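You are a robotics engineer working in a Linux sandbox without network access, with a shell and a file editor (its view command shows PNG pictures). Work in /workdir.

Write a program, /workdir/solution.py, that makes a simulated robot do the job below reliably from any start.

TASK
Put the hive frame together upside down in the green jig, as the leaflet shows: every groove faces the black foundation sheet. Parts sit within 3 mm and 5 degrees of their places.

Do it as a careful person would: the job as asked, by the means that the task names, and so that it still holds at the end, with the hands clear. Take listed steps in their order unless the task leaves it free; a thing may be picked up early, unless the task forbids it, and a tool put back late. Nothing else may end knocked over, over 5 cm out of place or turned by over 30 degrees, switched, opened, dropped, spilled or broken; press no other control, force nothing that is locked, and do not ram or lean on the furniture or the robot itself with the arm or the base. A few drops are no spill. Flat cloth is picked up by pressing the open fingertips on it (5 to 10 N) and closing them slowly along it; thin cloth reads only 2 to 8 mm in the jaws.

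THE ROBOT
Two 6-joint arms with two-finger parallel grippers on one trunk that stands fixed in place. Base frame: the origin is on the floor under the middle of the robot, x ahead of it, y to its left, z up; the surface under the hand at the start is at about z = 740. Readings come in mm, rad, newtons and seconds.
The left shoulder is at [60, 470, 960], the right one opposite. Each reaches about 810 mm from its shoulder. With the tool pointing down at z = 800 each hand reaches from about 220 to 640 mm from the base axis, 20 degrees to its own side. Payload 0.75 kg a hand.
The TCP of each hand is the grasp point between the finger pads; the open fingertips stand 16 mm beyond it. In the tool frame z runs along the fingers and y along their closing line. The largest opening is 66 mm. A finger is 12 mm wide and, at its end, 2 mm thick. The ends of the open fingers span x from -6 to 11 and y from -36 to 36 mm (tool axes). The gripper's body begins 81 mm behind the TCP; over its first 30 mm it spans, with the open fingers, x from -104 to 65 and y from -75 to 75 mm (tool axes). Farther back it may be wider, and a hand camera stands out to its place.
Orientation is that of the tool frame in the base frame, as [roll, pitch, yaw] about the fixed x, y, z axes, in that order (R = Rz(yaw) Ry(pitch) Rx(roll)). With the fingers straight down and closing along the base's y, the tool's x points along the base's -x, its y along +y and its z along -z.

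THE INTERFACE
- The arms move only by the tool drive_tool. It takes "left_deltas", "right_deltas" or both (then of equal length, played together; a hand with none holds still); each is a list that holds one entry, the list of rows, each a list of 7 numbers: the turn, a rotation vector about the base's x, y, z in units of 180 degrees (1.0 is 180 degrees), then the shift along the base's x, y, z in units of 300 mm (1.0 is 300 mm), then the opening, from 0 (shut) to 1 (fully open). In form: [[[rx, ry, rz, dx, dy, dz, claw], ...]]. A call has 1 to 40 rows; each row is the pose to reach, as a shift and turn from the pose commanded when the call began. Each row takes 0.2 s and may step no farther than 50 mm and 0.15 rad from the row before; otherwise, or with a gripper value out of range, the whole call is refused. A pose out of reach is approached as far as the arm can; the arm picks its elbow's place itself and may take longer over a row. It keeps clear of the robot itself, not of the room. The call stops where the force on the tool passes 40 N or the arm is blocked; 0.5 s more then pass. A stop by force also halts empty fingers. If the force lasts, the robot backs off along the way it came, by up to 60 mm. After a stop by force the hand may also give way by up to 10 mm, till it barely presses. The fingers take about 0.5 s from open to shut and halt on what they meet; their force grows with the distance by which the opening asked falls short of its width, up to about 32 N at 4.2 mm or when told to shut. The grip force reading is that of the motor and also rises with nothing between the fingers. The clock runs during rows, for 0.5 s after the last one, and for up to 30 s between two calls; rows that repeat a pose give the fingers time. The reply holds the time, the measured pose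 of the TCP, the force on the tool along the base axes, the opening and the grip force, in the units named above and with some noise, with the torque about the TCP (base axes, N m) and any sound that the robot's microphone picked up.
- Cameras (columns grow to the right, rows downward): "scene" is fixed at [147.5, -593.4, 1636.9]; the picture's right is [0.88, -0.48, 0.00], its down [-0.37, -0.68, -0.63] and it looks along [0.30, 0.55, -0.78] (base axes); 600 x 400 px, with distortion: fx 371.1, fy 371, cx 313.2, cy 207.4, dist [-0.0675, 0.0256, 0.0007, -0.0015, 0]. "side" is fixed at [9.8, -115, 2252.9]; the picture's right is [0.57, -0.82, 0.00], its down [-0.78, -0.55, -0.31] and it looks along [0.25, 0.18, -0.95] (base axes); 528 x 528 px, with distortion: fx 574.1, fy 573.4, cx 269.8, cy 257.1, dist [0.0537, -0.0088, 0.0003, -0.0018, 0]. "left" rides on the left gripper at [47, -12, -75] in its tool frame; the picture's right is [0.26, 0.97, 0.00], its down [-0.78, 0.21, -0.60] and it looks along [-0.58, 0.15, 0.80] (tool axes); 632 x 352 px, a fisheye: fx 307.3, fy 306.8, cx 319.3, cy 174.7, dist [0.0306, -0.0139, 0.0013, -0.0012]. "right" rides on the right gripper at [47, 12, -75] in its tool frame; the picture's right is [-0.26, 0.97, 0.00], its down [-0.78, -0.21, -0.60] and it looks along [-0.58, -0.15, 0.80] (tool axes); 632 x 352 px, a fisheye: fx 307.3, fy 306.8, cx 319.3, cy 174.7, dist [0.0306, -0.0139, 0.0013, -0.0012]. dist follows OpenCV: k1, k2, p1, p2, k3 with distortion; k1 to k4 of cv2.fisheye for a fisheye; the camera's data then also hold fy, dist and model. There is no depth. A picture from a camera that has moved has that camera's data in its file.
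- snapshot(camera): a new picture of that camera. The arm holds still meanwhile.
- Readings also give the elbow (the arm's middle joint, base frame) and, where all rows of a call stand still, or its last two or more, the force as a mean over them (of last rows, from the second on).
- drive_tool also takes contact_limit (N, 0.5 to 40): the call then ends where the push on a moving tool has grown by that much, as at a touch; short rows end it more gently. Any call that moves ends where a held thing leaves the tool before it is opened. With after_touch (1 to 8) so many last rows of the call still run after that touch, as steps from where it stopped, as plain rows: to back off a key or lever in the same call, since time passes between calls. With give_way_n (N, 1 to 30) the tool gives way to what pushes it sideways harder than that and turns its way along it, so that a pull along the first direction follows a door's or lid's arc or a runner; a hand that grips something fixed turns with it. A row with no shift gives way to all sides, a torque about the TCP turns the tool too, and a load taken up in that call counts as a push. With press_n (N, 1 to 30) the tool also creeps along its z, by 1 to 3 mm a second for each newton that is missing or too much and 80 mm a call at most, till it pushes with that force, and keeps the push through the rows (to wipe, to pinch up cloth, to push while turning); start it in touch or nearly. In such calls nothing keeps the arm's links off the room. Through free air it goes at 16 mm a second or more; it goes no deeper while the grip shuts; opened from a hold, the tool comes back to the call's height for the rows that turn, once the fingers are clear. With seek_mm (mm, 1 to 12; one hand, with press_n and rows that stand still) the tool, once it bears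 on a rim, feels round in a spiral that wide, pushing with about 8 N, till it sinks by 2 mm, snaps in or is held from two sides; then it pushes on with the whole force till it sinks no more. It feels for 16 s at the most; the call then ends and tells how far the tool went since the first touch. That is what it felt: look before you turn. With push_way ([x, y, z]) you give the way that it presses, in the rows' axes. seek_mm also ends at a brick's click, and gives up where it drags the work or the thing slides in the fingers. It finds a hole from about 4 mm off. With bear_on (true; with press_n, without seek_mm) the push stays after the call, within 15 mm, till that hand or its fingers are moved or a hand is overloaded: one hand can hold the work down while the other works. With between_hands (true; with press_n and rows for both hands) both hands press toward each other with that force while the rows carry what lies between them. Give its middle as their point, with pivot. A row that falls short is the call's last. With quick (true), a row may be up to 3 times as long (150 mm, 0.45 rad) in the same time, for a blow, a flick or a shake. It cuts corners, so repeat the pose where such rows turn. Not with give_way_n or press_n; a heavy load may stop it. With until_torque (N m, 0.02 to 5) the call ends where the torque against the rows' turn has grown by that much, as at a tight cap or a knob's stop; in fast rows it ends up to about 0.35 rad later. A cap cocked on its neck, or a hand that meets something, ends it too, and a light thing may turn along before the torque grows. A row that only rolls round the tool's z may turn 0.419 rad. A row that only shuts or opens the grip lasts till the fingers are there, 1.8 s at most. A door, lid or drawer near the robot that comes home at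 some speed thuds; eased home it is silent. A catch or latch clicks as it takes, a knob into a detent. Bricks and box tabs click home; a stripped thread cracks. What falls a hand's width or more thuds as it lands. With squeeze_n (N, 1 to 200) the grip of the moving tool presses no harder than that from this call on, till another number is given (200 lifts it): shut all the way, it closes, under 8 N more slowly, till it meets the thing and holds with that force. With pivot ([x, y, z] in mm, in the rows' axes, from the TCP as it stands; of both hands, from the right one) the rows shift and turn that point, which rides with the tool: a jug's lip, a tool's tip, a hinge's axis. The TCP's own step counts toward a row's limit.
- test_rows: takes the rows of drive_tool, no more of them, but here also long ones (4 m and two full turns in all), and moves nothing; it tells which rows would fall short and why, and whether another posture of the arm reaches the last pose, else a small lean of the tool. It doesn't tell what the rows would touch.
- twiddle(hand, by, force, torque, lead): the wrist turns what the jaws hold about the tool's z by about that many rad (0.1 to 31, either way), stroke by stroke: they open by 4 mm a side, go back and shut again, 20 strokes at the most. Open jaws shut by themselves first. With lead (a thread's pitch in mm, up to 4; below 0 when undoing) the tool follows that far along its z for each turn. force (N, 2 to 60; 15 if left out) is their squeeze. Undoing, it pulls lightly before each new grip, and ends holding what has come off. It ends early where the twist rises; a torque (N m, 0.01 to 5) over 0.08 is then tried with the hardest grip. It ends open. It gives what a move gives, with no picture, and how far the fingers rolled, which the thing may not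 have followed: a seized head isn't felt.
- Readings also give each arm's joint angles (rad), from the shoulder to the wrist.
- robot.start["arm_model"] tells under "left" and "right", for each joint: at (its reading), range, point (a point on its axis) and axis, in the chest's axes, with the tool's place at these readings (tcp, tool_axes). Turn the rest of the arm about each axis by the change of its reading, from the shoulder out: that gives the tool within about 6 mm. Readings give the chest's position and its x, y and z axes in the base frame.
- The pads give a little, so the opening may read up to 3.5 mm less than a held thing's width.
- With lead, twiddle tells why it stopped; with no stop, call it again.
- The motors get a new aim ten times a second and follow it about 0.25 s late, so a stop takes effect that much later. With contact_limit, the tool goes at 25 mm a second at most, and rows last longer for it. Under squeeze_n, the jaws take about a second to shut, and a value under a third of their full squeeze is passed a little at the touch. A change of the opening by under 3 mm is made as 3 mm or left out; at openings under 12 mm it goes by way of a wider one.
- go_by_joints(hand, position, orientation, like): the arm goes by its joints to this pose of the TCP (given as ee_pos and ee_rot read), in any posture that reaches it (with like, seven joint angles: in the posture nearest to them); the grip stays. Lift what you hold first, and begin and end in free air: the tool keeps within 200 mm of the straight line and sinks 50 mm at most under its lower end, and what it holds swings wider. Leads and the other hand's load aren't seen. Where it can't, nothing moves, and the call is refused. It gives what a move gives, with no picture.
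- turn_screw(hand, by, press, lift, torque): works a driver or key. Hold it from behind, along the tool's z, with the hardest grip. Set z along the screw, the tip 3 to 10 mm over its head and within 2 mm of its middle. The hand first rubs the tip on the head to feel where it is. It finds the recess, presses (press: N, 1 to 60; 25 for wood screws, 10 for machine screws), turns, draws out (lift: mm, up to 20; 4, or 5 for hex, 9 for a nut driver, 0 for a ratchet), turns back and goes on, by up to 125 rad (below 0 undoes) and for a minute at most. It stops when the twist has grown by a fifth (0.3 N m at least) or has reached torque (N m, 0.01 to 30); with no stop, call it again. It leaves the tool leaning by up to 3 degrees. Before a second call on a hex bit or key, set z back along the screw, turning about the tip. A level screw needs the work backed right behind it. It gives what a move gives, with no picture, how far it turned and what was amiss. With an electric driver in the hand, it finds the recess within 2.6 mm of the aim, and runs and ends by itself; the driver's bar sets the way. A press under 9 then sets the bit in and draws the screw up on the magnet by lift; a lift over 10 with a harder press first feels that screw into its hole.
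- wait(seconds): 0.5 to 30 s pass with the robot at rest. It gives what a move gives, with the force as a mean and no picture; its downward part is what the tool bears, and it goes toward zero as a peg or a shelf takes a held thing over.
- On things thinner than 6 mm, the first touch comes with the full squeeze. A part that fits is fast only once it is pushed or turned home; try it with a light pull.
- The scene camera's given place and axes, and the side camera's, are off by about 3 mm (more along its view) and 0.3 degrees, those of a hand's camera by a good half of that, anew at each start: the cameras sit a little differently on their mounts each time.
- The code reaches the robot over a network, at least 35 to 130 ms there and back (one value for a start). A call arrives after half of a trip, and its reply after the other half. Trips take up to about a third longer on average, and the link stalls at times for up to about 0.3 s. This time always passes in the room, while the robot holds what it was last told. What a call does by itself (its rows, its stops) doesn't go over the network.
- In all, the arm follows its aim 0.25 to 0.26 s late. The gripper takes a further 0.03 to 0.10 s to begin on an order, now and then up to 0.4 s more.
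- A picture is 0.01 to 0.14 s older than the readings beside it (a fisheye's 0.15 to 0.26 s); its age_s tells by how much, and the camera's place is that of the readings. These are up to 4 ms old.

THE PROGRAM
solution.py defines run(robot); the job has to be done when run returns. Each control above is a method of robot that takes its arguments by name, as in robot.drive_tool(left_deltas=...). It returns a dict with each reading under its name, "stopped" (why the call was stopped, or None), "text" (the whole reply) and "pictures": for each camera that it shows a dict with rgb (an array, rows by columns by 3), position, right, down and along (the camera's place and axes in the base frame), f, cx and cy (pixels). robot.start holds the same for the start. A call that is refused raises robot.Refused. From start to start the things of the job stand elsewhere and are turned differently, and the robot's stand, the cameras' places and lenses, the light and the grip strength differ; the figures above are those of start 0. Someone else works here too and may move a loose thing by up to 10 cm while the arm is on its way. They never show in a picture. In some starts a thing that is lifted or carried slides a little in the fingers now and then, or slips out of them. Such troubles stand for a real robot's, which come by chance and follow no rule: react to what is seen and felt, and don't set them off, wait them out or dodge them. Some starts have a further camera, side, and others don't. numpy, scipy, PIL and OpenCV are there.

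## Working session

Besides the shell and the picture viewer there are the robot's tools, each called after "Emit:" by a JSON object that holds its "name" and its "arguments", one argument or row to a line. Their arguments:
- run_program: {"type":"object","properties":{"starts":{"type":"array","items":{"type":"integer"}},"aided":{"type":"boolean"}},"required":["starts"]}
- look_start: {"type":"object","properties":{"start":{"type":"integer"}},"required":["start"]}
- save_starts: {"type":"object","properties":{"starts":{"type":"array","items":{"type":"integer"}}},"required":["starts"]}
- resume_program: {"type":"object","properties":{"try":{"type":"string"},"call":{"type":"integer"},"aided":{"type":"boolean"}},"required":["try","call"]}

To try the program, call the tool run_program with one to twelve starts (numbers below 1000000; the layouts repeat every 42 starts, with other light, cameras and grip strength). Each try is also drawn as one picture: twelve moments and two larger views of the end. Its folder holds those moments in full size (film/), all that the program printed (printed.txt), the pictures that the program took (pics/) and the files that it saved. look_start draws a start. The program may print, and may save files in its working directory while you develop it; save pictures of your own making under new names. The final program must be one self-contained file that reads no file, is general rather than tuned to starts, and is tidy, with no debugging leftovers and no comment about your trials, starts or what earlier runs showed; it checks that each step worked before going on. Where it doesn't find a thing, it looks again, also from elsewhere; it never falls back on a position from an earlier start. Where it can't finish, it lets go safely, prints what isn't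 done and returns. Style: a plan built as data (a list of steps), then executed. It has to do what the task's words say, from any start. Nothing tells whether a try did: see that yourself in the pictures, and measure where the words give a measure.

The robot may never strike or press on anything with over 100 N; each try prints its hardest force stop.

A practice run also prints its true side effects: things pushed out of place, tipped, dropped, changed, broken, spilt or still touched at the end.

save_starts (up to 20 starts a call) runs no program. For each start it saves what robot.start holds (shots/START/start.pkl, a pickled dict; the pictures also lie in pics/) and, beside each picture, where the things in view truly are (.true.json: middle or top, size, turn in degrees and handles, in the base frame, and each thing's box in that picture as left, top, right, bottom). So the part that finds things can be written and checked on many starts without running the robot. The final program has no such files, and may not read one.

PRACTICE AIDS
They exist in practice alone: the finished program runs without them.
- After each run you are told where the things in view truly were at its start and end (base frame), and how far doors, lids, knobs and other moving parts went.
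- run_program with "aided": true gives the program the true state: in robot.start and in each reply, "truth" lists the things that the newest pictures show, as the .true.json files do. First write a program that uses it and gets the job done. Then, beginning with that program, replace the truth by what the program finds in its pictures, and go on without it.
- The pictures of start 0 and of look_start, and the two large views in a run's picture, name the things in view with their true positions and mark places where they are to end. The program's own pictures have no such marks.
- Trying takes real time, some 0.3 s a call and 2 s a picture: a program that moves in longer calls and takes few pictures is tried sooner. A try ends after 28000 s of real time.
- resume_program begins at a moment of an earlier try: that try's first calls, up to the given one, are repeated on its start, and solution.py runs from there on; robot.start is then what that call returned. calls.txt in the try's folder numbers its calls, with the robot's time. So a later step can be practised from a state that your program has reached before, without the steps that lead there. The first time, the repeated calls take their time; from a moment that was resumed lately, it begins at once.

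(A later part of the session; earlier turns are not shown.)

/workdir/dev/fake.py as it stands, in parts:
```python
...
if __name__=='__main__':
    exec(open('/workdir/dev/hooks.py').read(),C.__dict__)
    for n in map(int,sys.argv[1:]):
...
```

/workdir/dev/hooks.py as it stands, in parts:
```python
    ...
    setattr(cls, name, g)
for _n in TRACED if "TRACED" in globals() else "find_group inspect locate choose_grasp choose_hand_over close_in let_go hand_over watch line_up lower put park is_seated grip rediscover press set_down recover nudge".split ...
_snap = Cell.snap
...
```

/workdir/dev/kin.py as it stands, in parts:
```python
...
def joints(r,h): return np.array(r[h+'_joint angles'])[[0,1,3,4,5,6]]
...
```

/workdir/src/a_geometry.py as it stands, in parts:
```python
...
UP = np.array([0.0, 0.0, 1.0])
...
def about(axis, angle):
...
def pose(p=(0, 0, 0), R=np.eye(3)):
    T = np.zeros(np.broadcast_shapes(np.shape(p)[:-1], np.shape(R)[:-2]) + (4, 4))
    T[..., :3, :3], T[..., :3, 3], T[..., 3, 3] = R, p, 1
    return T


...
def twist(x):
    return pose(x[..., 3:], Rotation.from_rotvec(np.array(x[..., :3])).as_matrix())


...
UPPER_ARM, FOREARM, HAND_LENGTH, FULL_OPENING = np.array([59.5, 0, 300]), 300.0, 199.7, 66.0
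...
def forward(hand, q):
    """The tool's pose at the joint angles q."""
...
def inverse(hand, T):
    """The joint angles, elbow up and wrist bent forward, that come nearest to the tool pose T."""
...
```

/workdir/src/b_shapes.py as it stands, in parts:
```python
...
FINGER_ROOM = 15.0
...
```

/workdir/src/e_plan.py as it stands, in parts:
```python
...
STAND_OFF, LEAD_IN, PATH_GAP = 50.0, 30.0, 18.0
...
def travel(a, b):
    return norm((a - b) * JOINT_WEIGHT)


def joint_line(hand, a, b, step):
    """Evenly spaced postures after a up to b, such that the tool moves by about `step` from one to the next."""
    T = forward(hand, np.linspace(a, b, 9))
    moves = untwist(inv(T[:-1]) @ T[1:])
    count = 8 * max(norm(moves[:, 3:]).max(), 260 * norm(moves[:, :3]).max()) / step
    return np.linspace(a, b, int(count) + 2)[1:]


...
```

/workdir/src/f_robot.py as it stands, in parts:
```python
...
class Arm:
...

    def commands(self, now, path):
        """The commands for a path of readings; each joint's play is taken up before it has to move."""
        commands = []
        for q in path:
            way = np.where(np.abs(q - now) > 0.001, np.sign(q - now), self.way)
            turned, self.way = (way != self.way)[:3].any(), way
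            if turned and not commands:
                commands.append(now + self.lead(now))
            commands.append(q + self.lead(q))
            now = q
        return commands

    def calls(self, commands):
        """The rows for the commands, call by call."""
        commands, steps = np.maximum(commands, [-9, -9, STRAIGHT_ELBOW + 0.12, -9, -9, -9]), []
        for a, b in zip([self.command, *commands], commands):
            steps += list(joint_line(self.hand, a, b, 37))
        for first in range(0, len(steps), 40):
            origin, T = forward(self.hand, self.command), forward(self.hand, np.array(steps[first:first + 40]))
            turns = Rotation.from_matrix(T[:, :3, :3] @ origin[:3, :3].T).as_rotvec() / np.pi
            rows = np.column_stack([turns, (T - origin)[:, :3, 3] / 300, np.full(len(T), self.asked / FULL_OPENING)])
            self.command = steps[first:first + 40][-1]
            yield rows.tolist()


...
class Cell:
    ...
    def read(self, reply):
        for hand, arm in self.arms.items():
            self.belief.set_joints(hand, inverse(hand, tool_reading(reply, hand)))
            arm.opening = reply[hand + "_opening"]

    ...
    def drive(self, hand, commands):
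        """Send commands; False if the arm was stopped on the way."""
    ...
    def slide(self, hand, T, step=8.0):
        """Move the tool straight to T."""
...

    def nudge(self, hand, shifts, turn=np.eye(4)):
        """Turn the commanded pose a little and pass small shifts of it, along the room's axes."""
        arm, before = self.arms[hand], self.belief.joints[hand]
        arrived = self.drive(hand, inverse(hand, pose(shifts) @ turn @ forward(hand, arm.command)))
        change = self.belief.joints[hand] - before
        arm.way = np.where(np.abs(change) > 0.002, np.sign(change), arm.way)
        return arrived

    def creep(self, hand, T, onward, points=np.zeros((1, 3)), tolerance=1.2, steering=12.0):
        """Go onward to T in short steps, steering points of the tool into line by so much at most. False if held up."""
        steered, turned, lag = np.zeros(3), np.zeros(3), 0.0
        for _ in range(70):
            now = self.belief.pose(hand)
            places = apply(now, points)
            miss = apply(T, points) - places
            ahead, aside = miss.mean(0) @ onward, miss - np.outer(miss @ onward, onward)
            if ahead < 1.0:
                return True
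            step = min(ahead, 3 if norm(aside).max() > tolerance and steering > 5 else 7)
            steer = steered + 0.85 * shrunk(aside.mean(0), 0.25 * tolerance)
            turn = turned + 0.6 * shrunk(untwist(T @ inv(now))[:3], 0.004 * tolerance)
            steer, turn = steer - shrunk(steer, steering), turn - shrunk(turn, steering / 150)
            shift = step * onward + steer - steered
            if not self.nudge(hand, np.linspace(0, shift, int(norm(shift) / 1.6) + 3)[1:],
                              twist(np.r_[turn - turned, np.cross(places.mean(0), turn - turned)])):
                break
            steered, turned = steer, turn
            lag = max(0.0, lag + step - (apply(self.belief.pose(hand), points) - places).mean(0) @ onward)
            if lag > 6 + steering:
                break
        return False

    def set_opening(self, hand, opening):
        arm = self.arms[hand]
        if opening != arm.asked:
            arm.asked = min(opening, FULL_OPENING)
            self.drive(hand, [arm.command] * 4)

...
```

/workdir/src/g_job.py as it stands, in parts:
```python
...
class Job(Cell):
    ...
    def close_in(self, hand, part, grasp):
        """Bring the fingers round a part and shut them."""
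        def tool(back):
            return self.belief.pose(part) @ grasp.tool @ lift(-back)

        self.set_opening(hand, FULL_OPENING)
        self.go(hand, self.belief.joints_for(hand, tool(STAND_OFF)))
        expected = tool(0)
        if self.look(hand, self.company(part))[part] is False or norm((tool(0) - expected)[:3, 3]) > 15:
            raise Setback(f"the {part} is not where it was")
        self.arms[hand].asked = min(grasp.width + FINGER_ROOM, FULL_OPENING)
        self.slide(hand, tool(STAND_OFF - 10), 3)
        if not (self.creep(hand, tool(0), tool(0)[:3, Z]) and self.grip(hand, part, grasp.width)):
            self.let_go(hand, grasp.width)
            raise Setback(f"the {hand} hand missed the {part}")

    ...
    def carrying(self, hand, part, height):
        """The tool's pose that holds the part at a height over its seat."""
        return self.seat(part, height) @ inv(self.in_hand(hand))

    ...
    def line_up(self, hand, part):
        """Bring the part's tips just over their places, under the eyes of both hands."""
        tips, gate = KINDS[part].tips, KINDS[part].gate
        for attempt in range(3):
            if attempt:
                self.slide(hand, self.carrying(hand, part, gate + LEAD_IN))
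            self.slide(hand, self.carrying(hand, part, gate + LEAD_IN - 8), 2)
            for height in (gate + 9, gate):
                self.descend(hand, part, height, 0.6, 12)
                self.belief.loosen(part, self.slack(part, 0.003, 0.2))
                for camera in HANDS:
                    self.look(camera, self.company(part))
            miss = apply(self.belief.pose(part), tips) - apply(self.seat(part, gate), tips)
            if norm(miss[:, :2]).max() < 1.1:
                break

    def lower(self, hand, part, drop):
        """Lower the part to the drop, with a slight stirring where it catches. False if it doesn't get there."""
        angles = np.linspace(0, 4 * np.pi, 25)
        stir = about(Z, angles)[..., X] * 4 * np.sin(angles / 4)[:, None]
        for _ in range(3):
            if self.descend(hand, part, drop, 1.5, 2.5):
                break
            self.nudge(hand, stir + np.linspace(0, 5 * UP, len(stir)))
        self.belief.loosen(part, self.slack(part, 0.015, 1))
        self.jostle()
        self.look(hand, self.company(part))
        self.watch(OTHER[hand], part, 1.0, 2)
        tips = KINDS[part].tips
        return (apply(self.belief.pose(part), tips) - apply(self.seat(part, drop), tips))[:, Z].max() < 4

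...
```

```bash
cd /workdir; python3 - <<'E'
def sub(f,a,b,n=1):
    s=open(f).read(); assert s.count(a)>=1,(f,a); assert n!=1 or s.count(a)==1,(f,a,s.count(a)); open(f,'w').write(s.replace(a,b))
def between(f,a,b,new):
    s=open(f).read(); i=s.index(a); j=s.index(b,i) if b else len(s); open(f,'w').write(s[:i]+new+s[j:])
f='src/f_robot.py'
between(f,"    def commands(self","    def calls(self",'''    def head(self, a, b):
        """Note which way each joint goes from one posture to the next; a joint that barely moves needs no lead."""
        self.way = np.tanh((b - a) / (0.08 * travel(a, b) + 1e-9))

    def commands(self, now, path):
        """The commands for a path of readings; each joint's play is taken up before it has to move."""
        commands = []
        for q in path:
            if travel(now, q) > 1e-4:
                self.head(now, q)
            commands += ([] if commands else [now + self.lead(now)]) + [q + self.lead(q)]
            now = q
        return commands

''')
between(f,"    def nudge(self","    def creep(",'''    def nudge(self, hand, step, correction):
        """Take a short, slow step along the room's axes, and move the command by a small correction on the way."""
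        arm, q = self.arms[hand], self.belief.joints[hand]
        ahead, lead = inverse(hand, pose(step) @ forward(hand, q)), arm.lead(q)
        arm.head(q, ahead)
        goal = inverse(hand, pose(step) @ correction @ forward(hand, arm.command)) + arm.lead(ahead) - lead
        return self.drive(hand, [*joint_line(hand, arm.command, goal, 1.6), goal])

''')
between(f,"            shift = step * onward + steer","                break\n            steered",'''            correction = twist(np.r_[turn - turned, np.cross(places.mean(0), turn - turned) + steer - steered])
            if not self.nudge(hand, step * onward, correction):
''')
sub(f,"    def set_opening(",'''    def stir(self, hand):
        """Ease off upward with two small level circles."""
        angles = np.linspace(0, 4 * np.pi, 25)
        shifts = about(Z, angles)[..., X] * 4 * np.sin(angles / 4)[:, None] + np.linspace(0, 5 * UP, 25)
        self.drive(hand, inverse(hand, pose(shifts) @ forward(hand, self.arms[hand].command)))

    def set_opening(''')
f='src/g_job.py'
sub(f,'''        angles = np.linspace(0, 4 * np.pi, 25)
        stir = about(Z, angles)[..., X] * 4 * np.sin(angles / 4)[:, None]
''','')
sub(f,"self.nudge(hand, stir + np.linspace(0, 5 * UP, len(stir)))","self.stir(hand)")
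sub(f,"            self.slide(hand, self.carrying(hand, part, gate + LEAD_IN - 8), 2)\n","")
sub(f,"        self.slide(hand, tool(STAND_OFF - 10), 3)\n","")
sub(f,"        self.arms[hand].asked = min(grasp.width + FINGER_ROOM, FULL_OPENING)\n","        self.set_opening(hand, grasp.width + FINGER_ROOM)\n")
sub('dev/hooks.py','recover nudge"','recover stir"')
E
./build.sh dev/hooks.py; export OMP_NUM_THREADS=1 OPENBLAS_NUM_THREADS=1; (time python3 dev/fake.py 0 > view/f0.txt 2>&1) & python3 dev/fake.py 5 > view/f5.txt 2>&1; wait; grep -v "#" view/f0.txt | grep -E "creep|!!|let go|grip |choose.*->|: the|start|Error" | cut -c1-260 | tail -70
```

```text
[  63.0 c24]   choose_grasp -> (right, G(p=[20. -0. 18.] z=[-0.6  0.  -0.8] x=[-0.8  0.   0.6] w=27.0 c=0.20)) (1.3s cpu)
[  86.6 c35]   creep right True 8 calls, off [[-0.3, 0.0, -0.2]] (-6.6 -25.3 32) (-5.7 -23.8 29) (-4.5 -19.3 24) (-3.6 -14.9 19) (-2.1 -10.8 13) (-1.8 -6.3 8) (-0.9 -2.0 3) (-0.3 0.0 -0)
[  86.6 c35]   grip right top bar 27.0
   grip right top bar: off 1.0 mm, tilt 0.1
[  88.0 c36]     grip -> True (0.0s cpu)
[  90.0 c38]   choose_hand_over -> None (0.0s cpu)
[ 117.0 c52]     creep right True 4 calls, off [[-0.6, 0.1, -0.3], [-1.2, 0.1, -0.7]] (0.2 0.5 14) (-0.8 0.2 7) (-0.8 0.1 3) (-0.9 0.1 -0)
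[ 121.0 c57]     creep right True 3 calls, off [[-0.2, 0.0, 0.2], [-0.7, 0.0, 0.4]] (-0.4 0.3 6) (0.7 -0.1 3) (-0.4 0.0 0)
[ 133.0 c66]     creep right True 7 calls, off [[-0.7, -0.7, -1.2], [-1.5, -0.7, -1.3]] (-0.1 -0.0 39) (-0.2 -0.2 32) (-0.4 -0.1 25) (0.0 -0.0 19) (-0.5 0.1 12) (-0.7 -0.1 5) (-1.1 -0.7 -1)
   let go top bar at [-0.5  1.2 20.2] drop 10.8 tilt 0.1
[ 158.4 c79]   choose_grasp -> (left, G(p=[-2. -0. 75.] z=[ 0.9  0.  -0.5] x=[-0.5  0.  -0.9] w=9.6 c=0.00)) (0.4s cpu)
[ 179.4 c90]   creep left True 8 calls, off [[-0.8, -0.3, -0.1]] (10.0 35.8 21) (8.6 29.7 17) (7.2 24.2 14) (4.8 17.9 10) (3.3 11.7 7) (1.3 6.4 4) (0.8 0.7 2) (-0.8 -0.3 -0)
[ 179.4 c90]   grip left end bar A 9.6
   grip left end bar A: off 0.8 mm, tilt 0.4
[ 180.8 c91]     grip -> True (0.0s cpu)
[ 183.2 c93]   choose_hand_over -> None (0.0s cpu)
[ 212.2 c106]     creep left True 3 calls, off [[-0.0, 0.3, -0.1], [-0.0, 0.2, -0.2]] (-0.2 0.2 13) (-0.1 0.5 6) (-0.0 0.3 -0)
[ 215.6 c110]     creep left True 2 calls, off [[-0.0, 0.6, -0.4], [-0.0, 0.6, -0.4]] (0.3 0.1 2) (-0.0 0.6 -0)
   !! end bar A in jig -1.0
   !! end bar A in top bar -1.3
[ 229.8 c120]     creep left True 8 calls, off [[-0.7, 1.8, 0.4], [-0.7, 1.9, 0.3]] (0.0 0.6 50) (0.1 0.4 43) (0.3 0.3 37) (0.4 0.1 30) (0.4 0.1 23) (0.0 0.6 16) (-0.1 1.0 8) (-0.7 1.9 0)
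   let go end bar A at [99.3  2.  79.6] drop 0.1 tilt 0.3
[ 249.4 c136]   choose_grasp -> (left, G(p=[ -0.  -1. 142.] z=[ 0.   0.5 -0.9] x=[ 0.  -0.9 -0.5] w=28.4 c=0.15)) (0.7s cpu)
[ 267.2 c146]   creep left True 7 calls, off [[-0.8, -0.1, 0.4]] (-21.2 5.3 37) (-17.7 4.5 31) (-14.4 3.3 25) (-10.6 2.9 19) (-7.7 1.7 13) (-3.9 0.6 7) (-0.8 -0.1 0)
[ 267.2 c146]   grip left end bar B 28.4
   grip left end bar B: off -0.1 mm, tilt 2.3
[ 268.6 c147]     grip -> True (0.0s cpu)
   !! end bar B in rack -1.1
[ 271.0 c149]   choose_hand_over -> (G(p=[-0.  2. 80.] z=[ 0.  -1.  -0.2] x=[ 0.   0.2 -1. ] w=28.4 c=0.00), T[438.2  43.1 854.5]) (0.3s cpu)
[ 299.4 c163]     creep right True 7 calls, off [[-0.1, -0.8, -0.4]] (10.1 -40.9 8) (8.4 -34.2 6) (7.1 -27.5 5) (5.4 -20.8 4) (3.5 -14.2 2) (1.5 -7.5 1) (-0.1 -0.8 -0)
[ 299.4 c163]     grip right end bar B 28.4
   grip right end bar B: off -0.4 mm, tilt 0.2
[ 300.8 c164]       grip -> True (0.0s cpu)
[ 304.6 c166]   choose_hand_over -> None (0.0s cpu)
[ 331.4 c180]     creep right True 5 calls, off [[-0.4, 0.3, -0.1], [-0.4, 0.2, -0.2]] (-0.8 0.2 17) (-1.2 0.0 13) (0.1 0.6 11) (-0.1 0.4 4) (-0.4 0.3 -0)
[ 334.8 c184]     creep right True 2 calls, off [[-0.2, 0.0, -0.1], [-0.2, -0.0, -0.1]] (-0.3 0.2 2) (-0.2 -0.0 -0)
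[ 350.6 c195]     creep right True 9 calls, off [[-0.2, 0.1, 0.6], [-0.2, 0.0, 0.6]] (-0.3 -0.2 50) (-0.4 -0.1 44) (-0.6 -0.3 37) (-0.5 -0.2 30) (-0.7 -0.1 23) (-0.8 -0.2 16) (-0.7 -0.2 8) (-0.6 -0.1 1) (-0.2 0.1 1)
   let go end bar B at [-98.    1.1  79.9] drop 0.4 tilt 0.1
[ 368.8 c208]   choose_grasp -> (left, G(p=[ -2.  -0. 129.] z=[ 0.8  0.  -0.6] x=[0.6 0.  0.8] w=3.0 c=0.77)) (3.0s cpu)
[ 391.2 c219]   creep left True 8 calls, off [[-0.2, 0.7, 0.7]] (8.9 31.7 26) (7.9 28.6 24) (6.5 23.7 20) (4.9 18.6 14) (4.3 15.8 14) (2.5 10.4 9) (0.9 4.9 4) (-0.2 0.7 1)
[ 391.2 c219]   grip left sheet 3.0
   grip left sheet: off -0.4 mm, tilt 0.2
[ 392.6 c220]     grip -> True (0.0s cpu)
[ 395.0 c222]   choose_hand_over -> (G(p=[24. -0. 12.] z=[-0.8  0.   0.6] x=[-0.6  0.  -0.8] w=3.0 c=1.70), T[351.7  48.2 945.6]) (1.5s cpu)
[ 427.4 c237]     creep right True 7 calls, off [[-0.8, -0.7, -0.1]] (-0.2 -42.2 8) (-0.0 -35.3 6) (0.4 -28.5 5) (0.1 -21.6 3) (0.1 -14.8 3) (-0.0 -7.8 1) (-0.8 -0.7 -0)
[ 427.4 c237]     grip right sheet 3.0
   grip right sheet: off 0.0 mm, tilt 0.1
[ 428.8 c238]       grip -> True (0.0s cpu)
[ 432.6 c240]   choose_hand_over -> (G(p=[-47.  -0. 129.] z=[ 0.9  0.  -0.3] x=[0.3 0.  0.9] w=3.0 c=1.89), T[312.8 -24.3 908.3]) (1.4s cpu)
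[ 462.6 c256]     creep left True 8 calls, off [[0.3, -0.1, -0.0]] (-8.8 40.8 11) (-7.3 34.4 9) (-5.9 27.9 7) (-4.6 21.1 5) (-2.5 14.6 4) (-1.5 8.0 2) (0.1 1.4 0) (0.3 -0.1 -0)
[ 462.6 c256]     grip left sheet 3.0
   grip left sheet: off -0.1 mm, tilt 0.3
[ 464.0 c257]       grip -> True (0.0s cpu)
[ 467.8 c259]   choose_hand_over -> None (0.0s cpu)
[ 504.2 c277]     creep left True 6 calls, off [[-0.1, 0.0, 0.0], [-0.2, 0.0, 0.2]] (0.3 0.3 17) (0.3 0.7 10) (0.8 0.6 7) (0.3 0.7 4) (0.5 0.2 2) (-0.2 0.0 0)
[ 507.6 c281]     creep left True 2 calls, off [[-1.0, -0.6, -0.7], [-0.6, -0.6, -0.7]] (-1.1 -0.0 2) (-0.8 -0.6 -1)
   !! sheet in end bar B -1.2
[ 538.0 c300]     creep left True 17 calls, off [[-0.9, 0.2, -0.3], [-0.3, 0.2, 0.2]] (-0.2 -0.5 108) (-1.2 -0.3 101) (-0.5 -0.2 93) (-0.7 -0.5 87) (-0.3 -0.5 80) (-0.7 -0.4 73) (-1.6 -0.5 66) (0.1 0.2 58) (-0.5 0.0 52) (-0.7 0.2 44) (-0.7 0.3 37) (-0.9 0.4 30
   let go sheet at [  0.6   2.2 116.3] drop 35.8 tilt 0.2
[ 563.8 c315]   choose_grasp -> (right, G(p=[35. -0. 11.] z=[-0.6  0.  -0.8] x=[-0.8  0.   0.6] w=25.2 c=0.28)) (0.9s cpu)
[ 590.6 c327]   creep right True 8 calls, off [[-0.0, 0.1, 0.1]] (-6.4 -29.3 36) (-6.3 -24.4 30) (-4.6 -20.4 25) (-3.8 -15.7 20) (-2.4 -11.9 14) (-1.6 -7.2 10) (-1.1 -3.1 4) (-0.0 0.1 0)
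[ 590.6 c327]   grip right bottom bar 25.2
   grip right bottom bar: off 0.0 mm, tilt 0.1
[ 592.0 c328]     grip -> True (0.0s cpu)
[ 594.0 c330]   choose_hand_over -> None (0.0s cpu)
[ 636.0 c344]     creep right True 3 calls, off [[-0.3, -0.2, -0.4], [-0.4, -0.2, -0.3]] (-0.0 -0.2 14) (-0.4 -0.1 7) (-0.3 -0.2 -0)
[ 639.4 c348]     creep right True 2 calls, off [[0.1, -0.5, -0.1], [-0.2, -0.5, -0.1]] (-0.0 -0.3 2) (-0.0 -0.5 -0)
[ 643.4 c352]     creep right True 2 calls, off [[-0.3, -0.5, -0.7], [-0.9, -0.5, -0.8]] (-0.1 -0.2 7) (-0.6 -0.5 -1)
   let go bottom bar at [  0.1   2.1 153.6] drop -0.6 tilt 0.2
start 0: sim 679s pics 111 calls 255 cpu 144s
real	2m26.309s
user	2m7.389s
sys	0m18.198s
```

Emit:
{"name": "run_program", "arguments": {
  "starts": [0,5,7]
}}

```text
start 0: the program ran to its end; ended at 849 s after 455 calls; force stops 0; side effects: none; picture: runs/015_start0/film.png
truly, at the start (base frame, mm): frame top bar middle [455.0, -320.0, 769.0], turned -102.0 degrees; frame end bar middle [540.0, 299.0, 829.0], turned -106.0 degrees; frame end bar middle [512.0, 203.0, 829.0], turned -106.0 degrees; foundation sheet middle [588.0, 233.0, 820.0], turned -106.0 degrees; frame bottom bar middle [513.0, -332.0, 765.0], turned -102.0 degrees; bar rest middle [484.0, -326.0, 750.0], turned -102.0 degrees
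truly, at the end (base frame, mm): frame top bar middle [539.0, -20.0, 764.0], turned -90.0 degrees; frame end bar middle [539.0, 78.0, 834.0], turned 0.0 degrees; frame end bar middle [539.0, -119.0, 835.0], turned 180.0 degrees; foundation sheet middle [539.0, -20.0, 837.0], turned -90.0 degrees; frame bottom bar middle [539.0, -20.0, 909.0], turned -90.0 degrees; bar rest middle [484.0, -326.0, 750.0], turned -102.0 degrees; frame parts rack middle [554.0, 243.0, 761.0], turned -106.0 degrees
 end bar B: True n27 m0.71 f0.97 s1 | n29 m0.67 f0.95 s1 moved [ 0.8  0.1 -0. ] g24.0
[ 824.4 c447]     #127 right bottom bar: True n53 m0.96 f1.00 s1 moved [ 0.5 -1.  -0.2] g16.9
[ 824.4 c447]   watch left bottom bar 0.5 3
[ 828.3 c449]       #128 left jig: True n248 m0.91 f0.98 s1 moved [ 0.3 -0.2  0. ] 
[ 828.3 c449]       #128 left top bar: True n14 m0.28 f0.97 s0 | n40 m0.87 f0.99 s0 moved [ 0.6 -1.3 -0.3] g54.0
[ 828.3 c449]       #128 left end bar A: True n74 m0.97 f1.00 s1 moved [ 0.  -0.3 -0.3] g28.8
[ 828.3 c449]       #128 left end bar B: True n73 m0.82 f1.00 s1 moved [-0.1  0.2 -0. ] g24.0
[ 828.3 c449]       #128 left sheet: None n47 m0.20 f0.31 s0 | n13 m0.31 f0.34 s0 | n21 m0.26 f0.35 s0 moved [0. 0. 0.] 
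[ 828.3 c449]       #128 left bottom bar: True n119 m0.98 f1.00 s0 moved [-0.2  0.   0.1] g17.9
[ 832.9 c451]       #129 left jig: True n361 m0.81 f0.97 s0 moved [-0.1 -0.  -0. ] 
[ 832.9 c451]       #129 left top bar: True n103 m0.68 f0.82 s0 | n109 m0.72 f0.81 s0 moved [ 0.  -0.4  0.3] g54.0
[ 832.9 c451]       #129 left end bar A: True n58 m0.86 f1.00 s0 moved [0.1 0.1 0.1] g28.8
[ 832.9 c451]       #129 left end bar B: True n92 m0.72 f0.95 s0 moved [-0.1  0.2  0.1] g24.0
[ 832.9 c451]       #129 left bottom bar: True n72 m0.89 f1.00 s0 moved [-0.   0.1 -0.2] g18.9
[ 840.3 c453]       #130 left jig: True n31 m0.80 f0.96 s0 moved [ 0.2  0.1 -0. ] 
[ 840.3 c453]       #130 left end bar A: True n71 m0.93 f0.96 s1 moved [ 0.2 -0.1 -0.3] g28.8
[ 840.3 c453]       #130 left end bar B: True n74 m0.84 f0.86 s0 moved [-0.1 -0.1 -0.1] g24.0
[ 840.3 c453]       #130 left bottom bar: True n90 m0.98 f1.00 s1 moved [ 0.  -0.3  0. ] g19.9
[ 840.3 c453]     watch -> True (4.4s cpu)
[ 840.3 c453] is_seated bottom bar
[ 840.3 c453]   is_seated -> True (0.0s cpu)
[ 840.3 c453] park left
[ 844.5 c454] park right
The frame is together.
END jig [543.3 -19.7 774.1] [ 0.  -0.  19.7]
END leaflet [782.   41.4 871.7] [  61.3 -238.5  117.7]
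END rest [ 487.1 -328.2  749.1] [-308.6   56.    -4.9]
END top bar [542.2 -20.5 763. ] [-0.9  1.1  8.6]
END bottom bar [542.1 -19.6 908.5] [  0.3   1.5 154.1]
END rack [557.2 243.3 759.9] [262.9 -13.8   5.2]
END end bar A [542.2  77.6 833.9] [97.4  1.2 79.4]
END end bar B [ 541.9 -118.3  834. ] [-98.5   1.5  79.8]
END sheet [542.6 -21.7 836.3] [-2.   0.8 82. ]
END left [ 1.03  0.63 -1.08 -2.93 -0.16  1.82] [ 0.   -0.08  0.24  0.8   0.32  0.  ]
END right [ 0.62 -0.05  0.28 -1.54 -1.52  0.31] [ 0.    0.06 -0.08  0.3   0.06  0.  ]

start 5: the program ran to its end; ended at 64 s after 39 calls; force stops 0; side effects: hf top is still touched; picture: runs/015_start5/film.png
truly, at the start (base frame, mm): frame top bar middle [443.0, -287.0, 769.0], turned -92.0 degrees; frame end bar middle [429.0, 266.0, 829.0], turned -60.0 degrees; frame end bar middle [478.0, 179.0, 829.0], turned -60.0 degrees; foundation sheet middle [510.0, 255.0, 820.0], turned -60.0 degrees; frame bottom bar middle [503.0, -288.0, 765.0], turned -92.0 degrees; bar rest middle [473.0, -287.0, 750.0], turned -92.0 degrees; frame parts rack middle [480.0, 238.0, 761.0], turned -60.0 degrees
truly, at the end (base frame, mm): frame top bar middle [441.0, -287.0, 806.0], turned -92.0 degrees; frame end bar middle [429.0, 266.0, 829.0], turned -60.0 degrees; frame end bar middle [478.0, 179.0, 829.0], turned -60.0 degrees; foundation sheet middle [510.0, 255.0, 820.0], turned -60.0 degrees; frame bottom bar middle [503.0, -288.0, 765.0], turned -92.0 degrees; bar rest middle [473.0, -287.0, 750.0], turned -92.0 degrees; queen cell cup middle [560.0, -645.0, 769.0], turned -90.0 degrees; queen cell cup middle [620.0, -620.0, 769.0], turned -90.0 degrees; cup rack middle [590.0, -645.0, 750.0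], turned -90.0 degrees; hive frame leaflet middle [800.0, -95.0, 873.0], turned -91.0 degrees; queen cell cup middle [620.0, -670.0, 769.0], turned -90.0 degrees; frame parts rack middle [480.0, 238.0, 761.0], turned -60.0 degrees
.3s cpu)
[  64.0 c39] choose_hand_over right top bar inf
[  64.0 c39]   choose_hand_over -> None (0.3s cpu)
[  64.0 c39] choose_hand_over right top bar inf
[  64.0 c39]   choose_hand_over -> None (0.3s cpu)
top bar: no hand can take the top bar to its seat
[  64.0 c39] choose_hand_over right top bar inf
[  64.0 c39]   choose_hand_over -> None (0.3s cpu)
[  64.0 c39] choose_hand_over right top bar inf
[  64.0 c39]   choose_hand_over -> None (0.3s cpu)
[  64.0 c39] choose_hand_over right top bar inf
[  64.0 c39]   choose_hand_over -> None (0.3s cpu)
top bar: no hand can take the top bar to its seat
[  64.0 c39] choose_hand_over right top bar inf
[  64.0 c39]   choose_hand_over -> None (0.3s cpu)
[  64.0 c39] choose_hand_over right top bar inf
[  64.0 c39]   choose_hand_over -> None (0.3s cpu)
[  64.0 c39] choose_hand_over right top bar inf
[  64.0 c39]   choose_hand_over -> None (0.3s cpu)
top bar: no hand can take the top bar to its seat
[  64.0 c39] choose_hand_over right top bar inf
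[  64.0 c39]   choose_hand_over -> None (0.3s cpu)
[  64.0 c39] choose_hand_over right top bar inf
[  64.0 c39]   choose_hand_over -> None (0.3s cpu)
[  64.0 c39] choose_hand_over right top bar inf
[  64.0 c39]   choose_hand_over -> None (0.3s cpu)
top bar: no hand can take the top bar to its seat
[  64.0 c39] choose_hand_over right top bar inf
[  64.0 c39]   choose_hand_over -> None (0.3s cpu)
[  64.0 c39] choose_hand_over right top bar inf
[  64.0 c39]   choose_hand_over -> None (0.3s cpu)
[  64.0 c39] choose_hand_over right top bar inf
[  64.0 c39]   choose_hand_over -> None (0.3s cpu)
top bar: no hand can take the top bar to its seat
Stopped: the top bar is not in its seat. Not done: lay in the top bar; stand the left end bar on it; stand the right end bar on it; slide in the sheet; set the bottom bar on top; take the hands away.
END jig [590.7 -23.6 773.8] [ 0.   0.  19.7]
END leaflet [ 870.9 -140.   871.7] [-115.7 -280.4  118.2]
END rest [ 472.4 -290.5  750. ] [-267.2  117.6   -4.2]
END top bar [ 441.2 -288.9  806.1] [-265.6  148.9   51.8]
END bottom bar [ 502.4 -291.5  764.7] [-268.1   87.6   10.5]
END rack [480.  235.  760.5] [258.3 111.3   6.2]
END end bar A [429.  263.3 829.5] [286.5 162.4  75.1]
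END end bar B [479.  176.7 829.5] [200.  112.2  75.2]
END sheet [510.3 252.5 820.5] [275.9  81.1  66.3]
END left [-0.26 -0.21  0.1   1.83 -1.24 -1.69] [ 0.    0.02  0.09 -0.24  0.58  0.  ]
END right [ 0.06  0.55 -0.9  -1.39  1.28 -2.35] [ 0.    0.08  0.24 -1.01 -0.21  0.  ]

start 7: the program ran to its end; ended at 1417 s after 760 calls; force stops 0; side effects: hf sheet is still touched; picture: runs/015_start7/film.png
truly, at the start (base frame, mm): frame top bar middle [509.0, -272.0, 769.0], turned -75.0 degrees; frame end bar middle [505.0, 410.0, 829.0], turned -99.0 degrees; frame end bar middle [490.0, 312.0, 829.0], turned -99.0 degrees; foundation sheet middle [562.0, 351.0, 820.0], turned -99.0 degrees; frame bottom bar middle [567.0, -256.0, 765.0], turned -75.0 degrees; bar rest middle [538.0, -264.0, 750.0], turned -75.0 degrees; frame parts rack middle [527.0, 356.0, 761.0], turned -99.0 degrees
truly, at the end (base frame, mm): frame top bar middle [539.0, 80.0, 764.0], turned -90.0 degrees; frame end bar middle [539.0, 177.0, 834.0], turned 0.0 degrees; frame end bar middle [539.0, -18.0, 835.0], turned -180.0 degrees; foundation sheet middle [530.0, 82.0, 1015.0], turned -93.0 degrees; frame bottom bar middle [566.0, -256.0, 765.0], turned -75.0 degrees; bar rest middle [537.0, -264.0, 750.0], turned -75.0 degrees; hive frame leaflet middle [772.0, 106.0, 873.0], turned -82.0 degrees; frame parts rack middle [525.0, 357.0, 761.0], turned -99.0 degrees; queen cell cup middle [510.0, -495.0, 769.0], turned -90.0 degrees; queen cell cup middle [570.0, -520.0, 769.0], turned -90.0 degrees
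    stir left
[1388.3 c753]     creep left False 2 calls, off [[0.4, 0.8, 27.8], [1.2, 0.8, 26.9]] (-1.3 1.1 30) (0.8 0.8 27)
[1388.3 c753]     stir left
[1393.9 c755]       #203 left jig: True n163 m0.76 f0.85 s1 moved [ 0.4 -0.1  0.1] 
[1393.9 c755]       #203 left top bar: None n30 m0.37 f0.77 s0 | n46 m0.45 f0.66 s0 | n25 m0.20 f0.46 s0 moved [0. 0. 0.] g86.4
[1393.9 c755]       #203 left end bar B: None n16 m0.12 f0.79 s0 | n24 m0.41 f0.57 s0 | n62 m0.06 f0.27 s3 moved [0. 0. 0.] g57.8
[1393.9 c755]       #203 left sheet: True n52 m0.22 f0.62 s0 | n53 m0.91 f0.90 s4 moved [-1.5  2.1  3.4] 
[1393.9 c755]     watch right sheet 1.0 2
[1402.4 c757]         #204 right jig: True n201 m0.92 f0.98 s3 moved [ 0.7 -0.1 -0.2] 
[1402.4 c757]         #204 right top bar: True n51 m0.96 f0.99 s1 moved [ 0.3  0.1 -0.1] g85.4
[1402.4 c757]         #204 right end bar B: True n55 m0.13 f1.00 s1 | n40 m0.38 f1.00 s6 | n48 m0.71 f1.00 s2 moved [-6.   1.2 -4.7] g56.8
[1402.4 c757]         #204 right sheet: True n35 m0.89 f1.00 s4 moved [ 2.8  2.4 -2.8] 
[1410.9 c759]         #205 right jig: True n307 m0.84 f0.98 s0 moved [ 0.3 -0.2 -0.1] 
[1410.9 c759]         #205 right top bar: True n79 m0.66 f1.00 s0 | n83 m0.70 f1.00 s0 | n93 m0.72 f1.00 s0 moved [ 0.1  0.1 -0.1] g85.4
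[1410.9 c759]         #205 right end bar A: True n84 m0.36 f0.79 s1 | n57 m0.67 f0.88 s1 | n62 m0.65 f0.81 s1 moved [-0.7  1.9  0.9] g73.7
[1410.9 c759]         #205 right end bar B: True n103 m0.86 f1.00 s1 moved [ 1.  -0.8 -2.3] g57.8
[1410.9 c759]         #205 right sheet: True n79 m0.67 f0.92 s7 | n78 m0.85 f0.87 s3 moved [ 2.4  4.1 -3.8] 
[1410.9 c759]       watch -> True (5.7s cpu)
[1410.9 c759]     lower -> False (6.3s cpu)
sheet: the sheet did not go in
Stopped: the sheet is not in its seat. Not done: slide in the sheet; set the bottom bar on top; take the hands away.
END jig [538.5  84.2 773.7] [ 0.   0.  19.8]
END leaflet [752.2 108.6 871.7] [  22.8 -213.6  118.3]
END rest [ 539.1 -258.9  750.1] [-343.1    1.5   -4.5]
END top bar [537.5  85.4 763.9] [1.2 1.  9.9]
END bottom bar [ 565.2 -243.3  768.2] [-327.7  -24.6   13.6]
END rack [520.4 361.3 758.2] [277.2  16.3   4.7]
END end bar A [534.6 182.5 832.8] [98.1  3.4 79. ]
END end bar B [530.5 -14.7 834.4] [-99.    8.8  80.3]
END sheet [ 529.3   83.1 1015.4] [ -1.5   9.8 261.4]
END left [ 0.9   0.28 -0.15 -4.34  1.43 -3.21] [ 0.    0.11 -0.18  0.36  0.61  0.  ]
END right [ 0.04 -0.33  0.13  1.37 -1.03 -1.71] [ 0.    0.11  0.07  0.25 -0.08  0.  ]
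```

```bash
cd /workdir; grep -E "!!|let go|: the|: no|start|Error|Stopped" view/f5.txt | cut -c1-200
```

```text
=== start 5
top bar: no hand can take the top bar to its seat
top bar: no hand can take the top bar to its seat
top bar: no hand can take the top bar to its seat
top bar: no hand can take the top bar to its seat
top bar: no hand can take the top bar to its seat
top bar: no hand can take the top bar to its seat
Stopped: the top bar is not in its seat. Not done: lay in the top bar; stand the left end bar on it; stand the right end bar on it; slide in the sheet; set the bottom bar on top; take the hands away.
start 5: sim 81s pics 15 calls 21 cpu 19s
```

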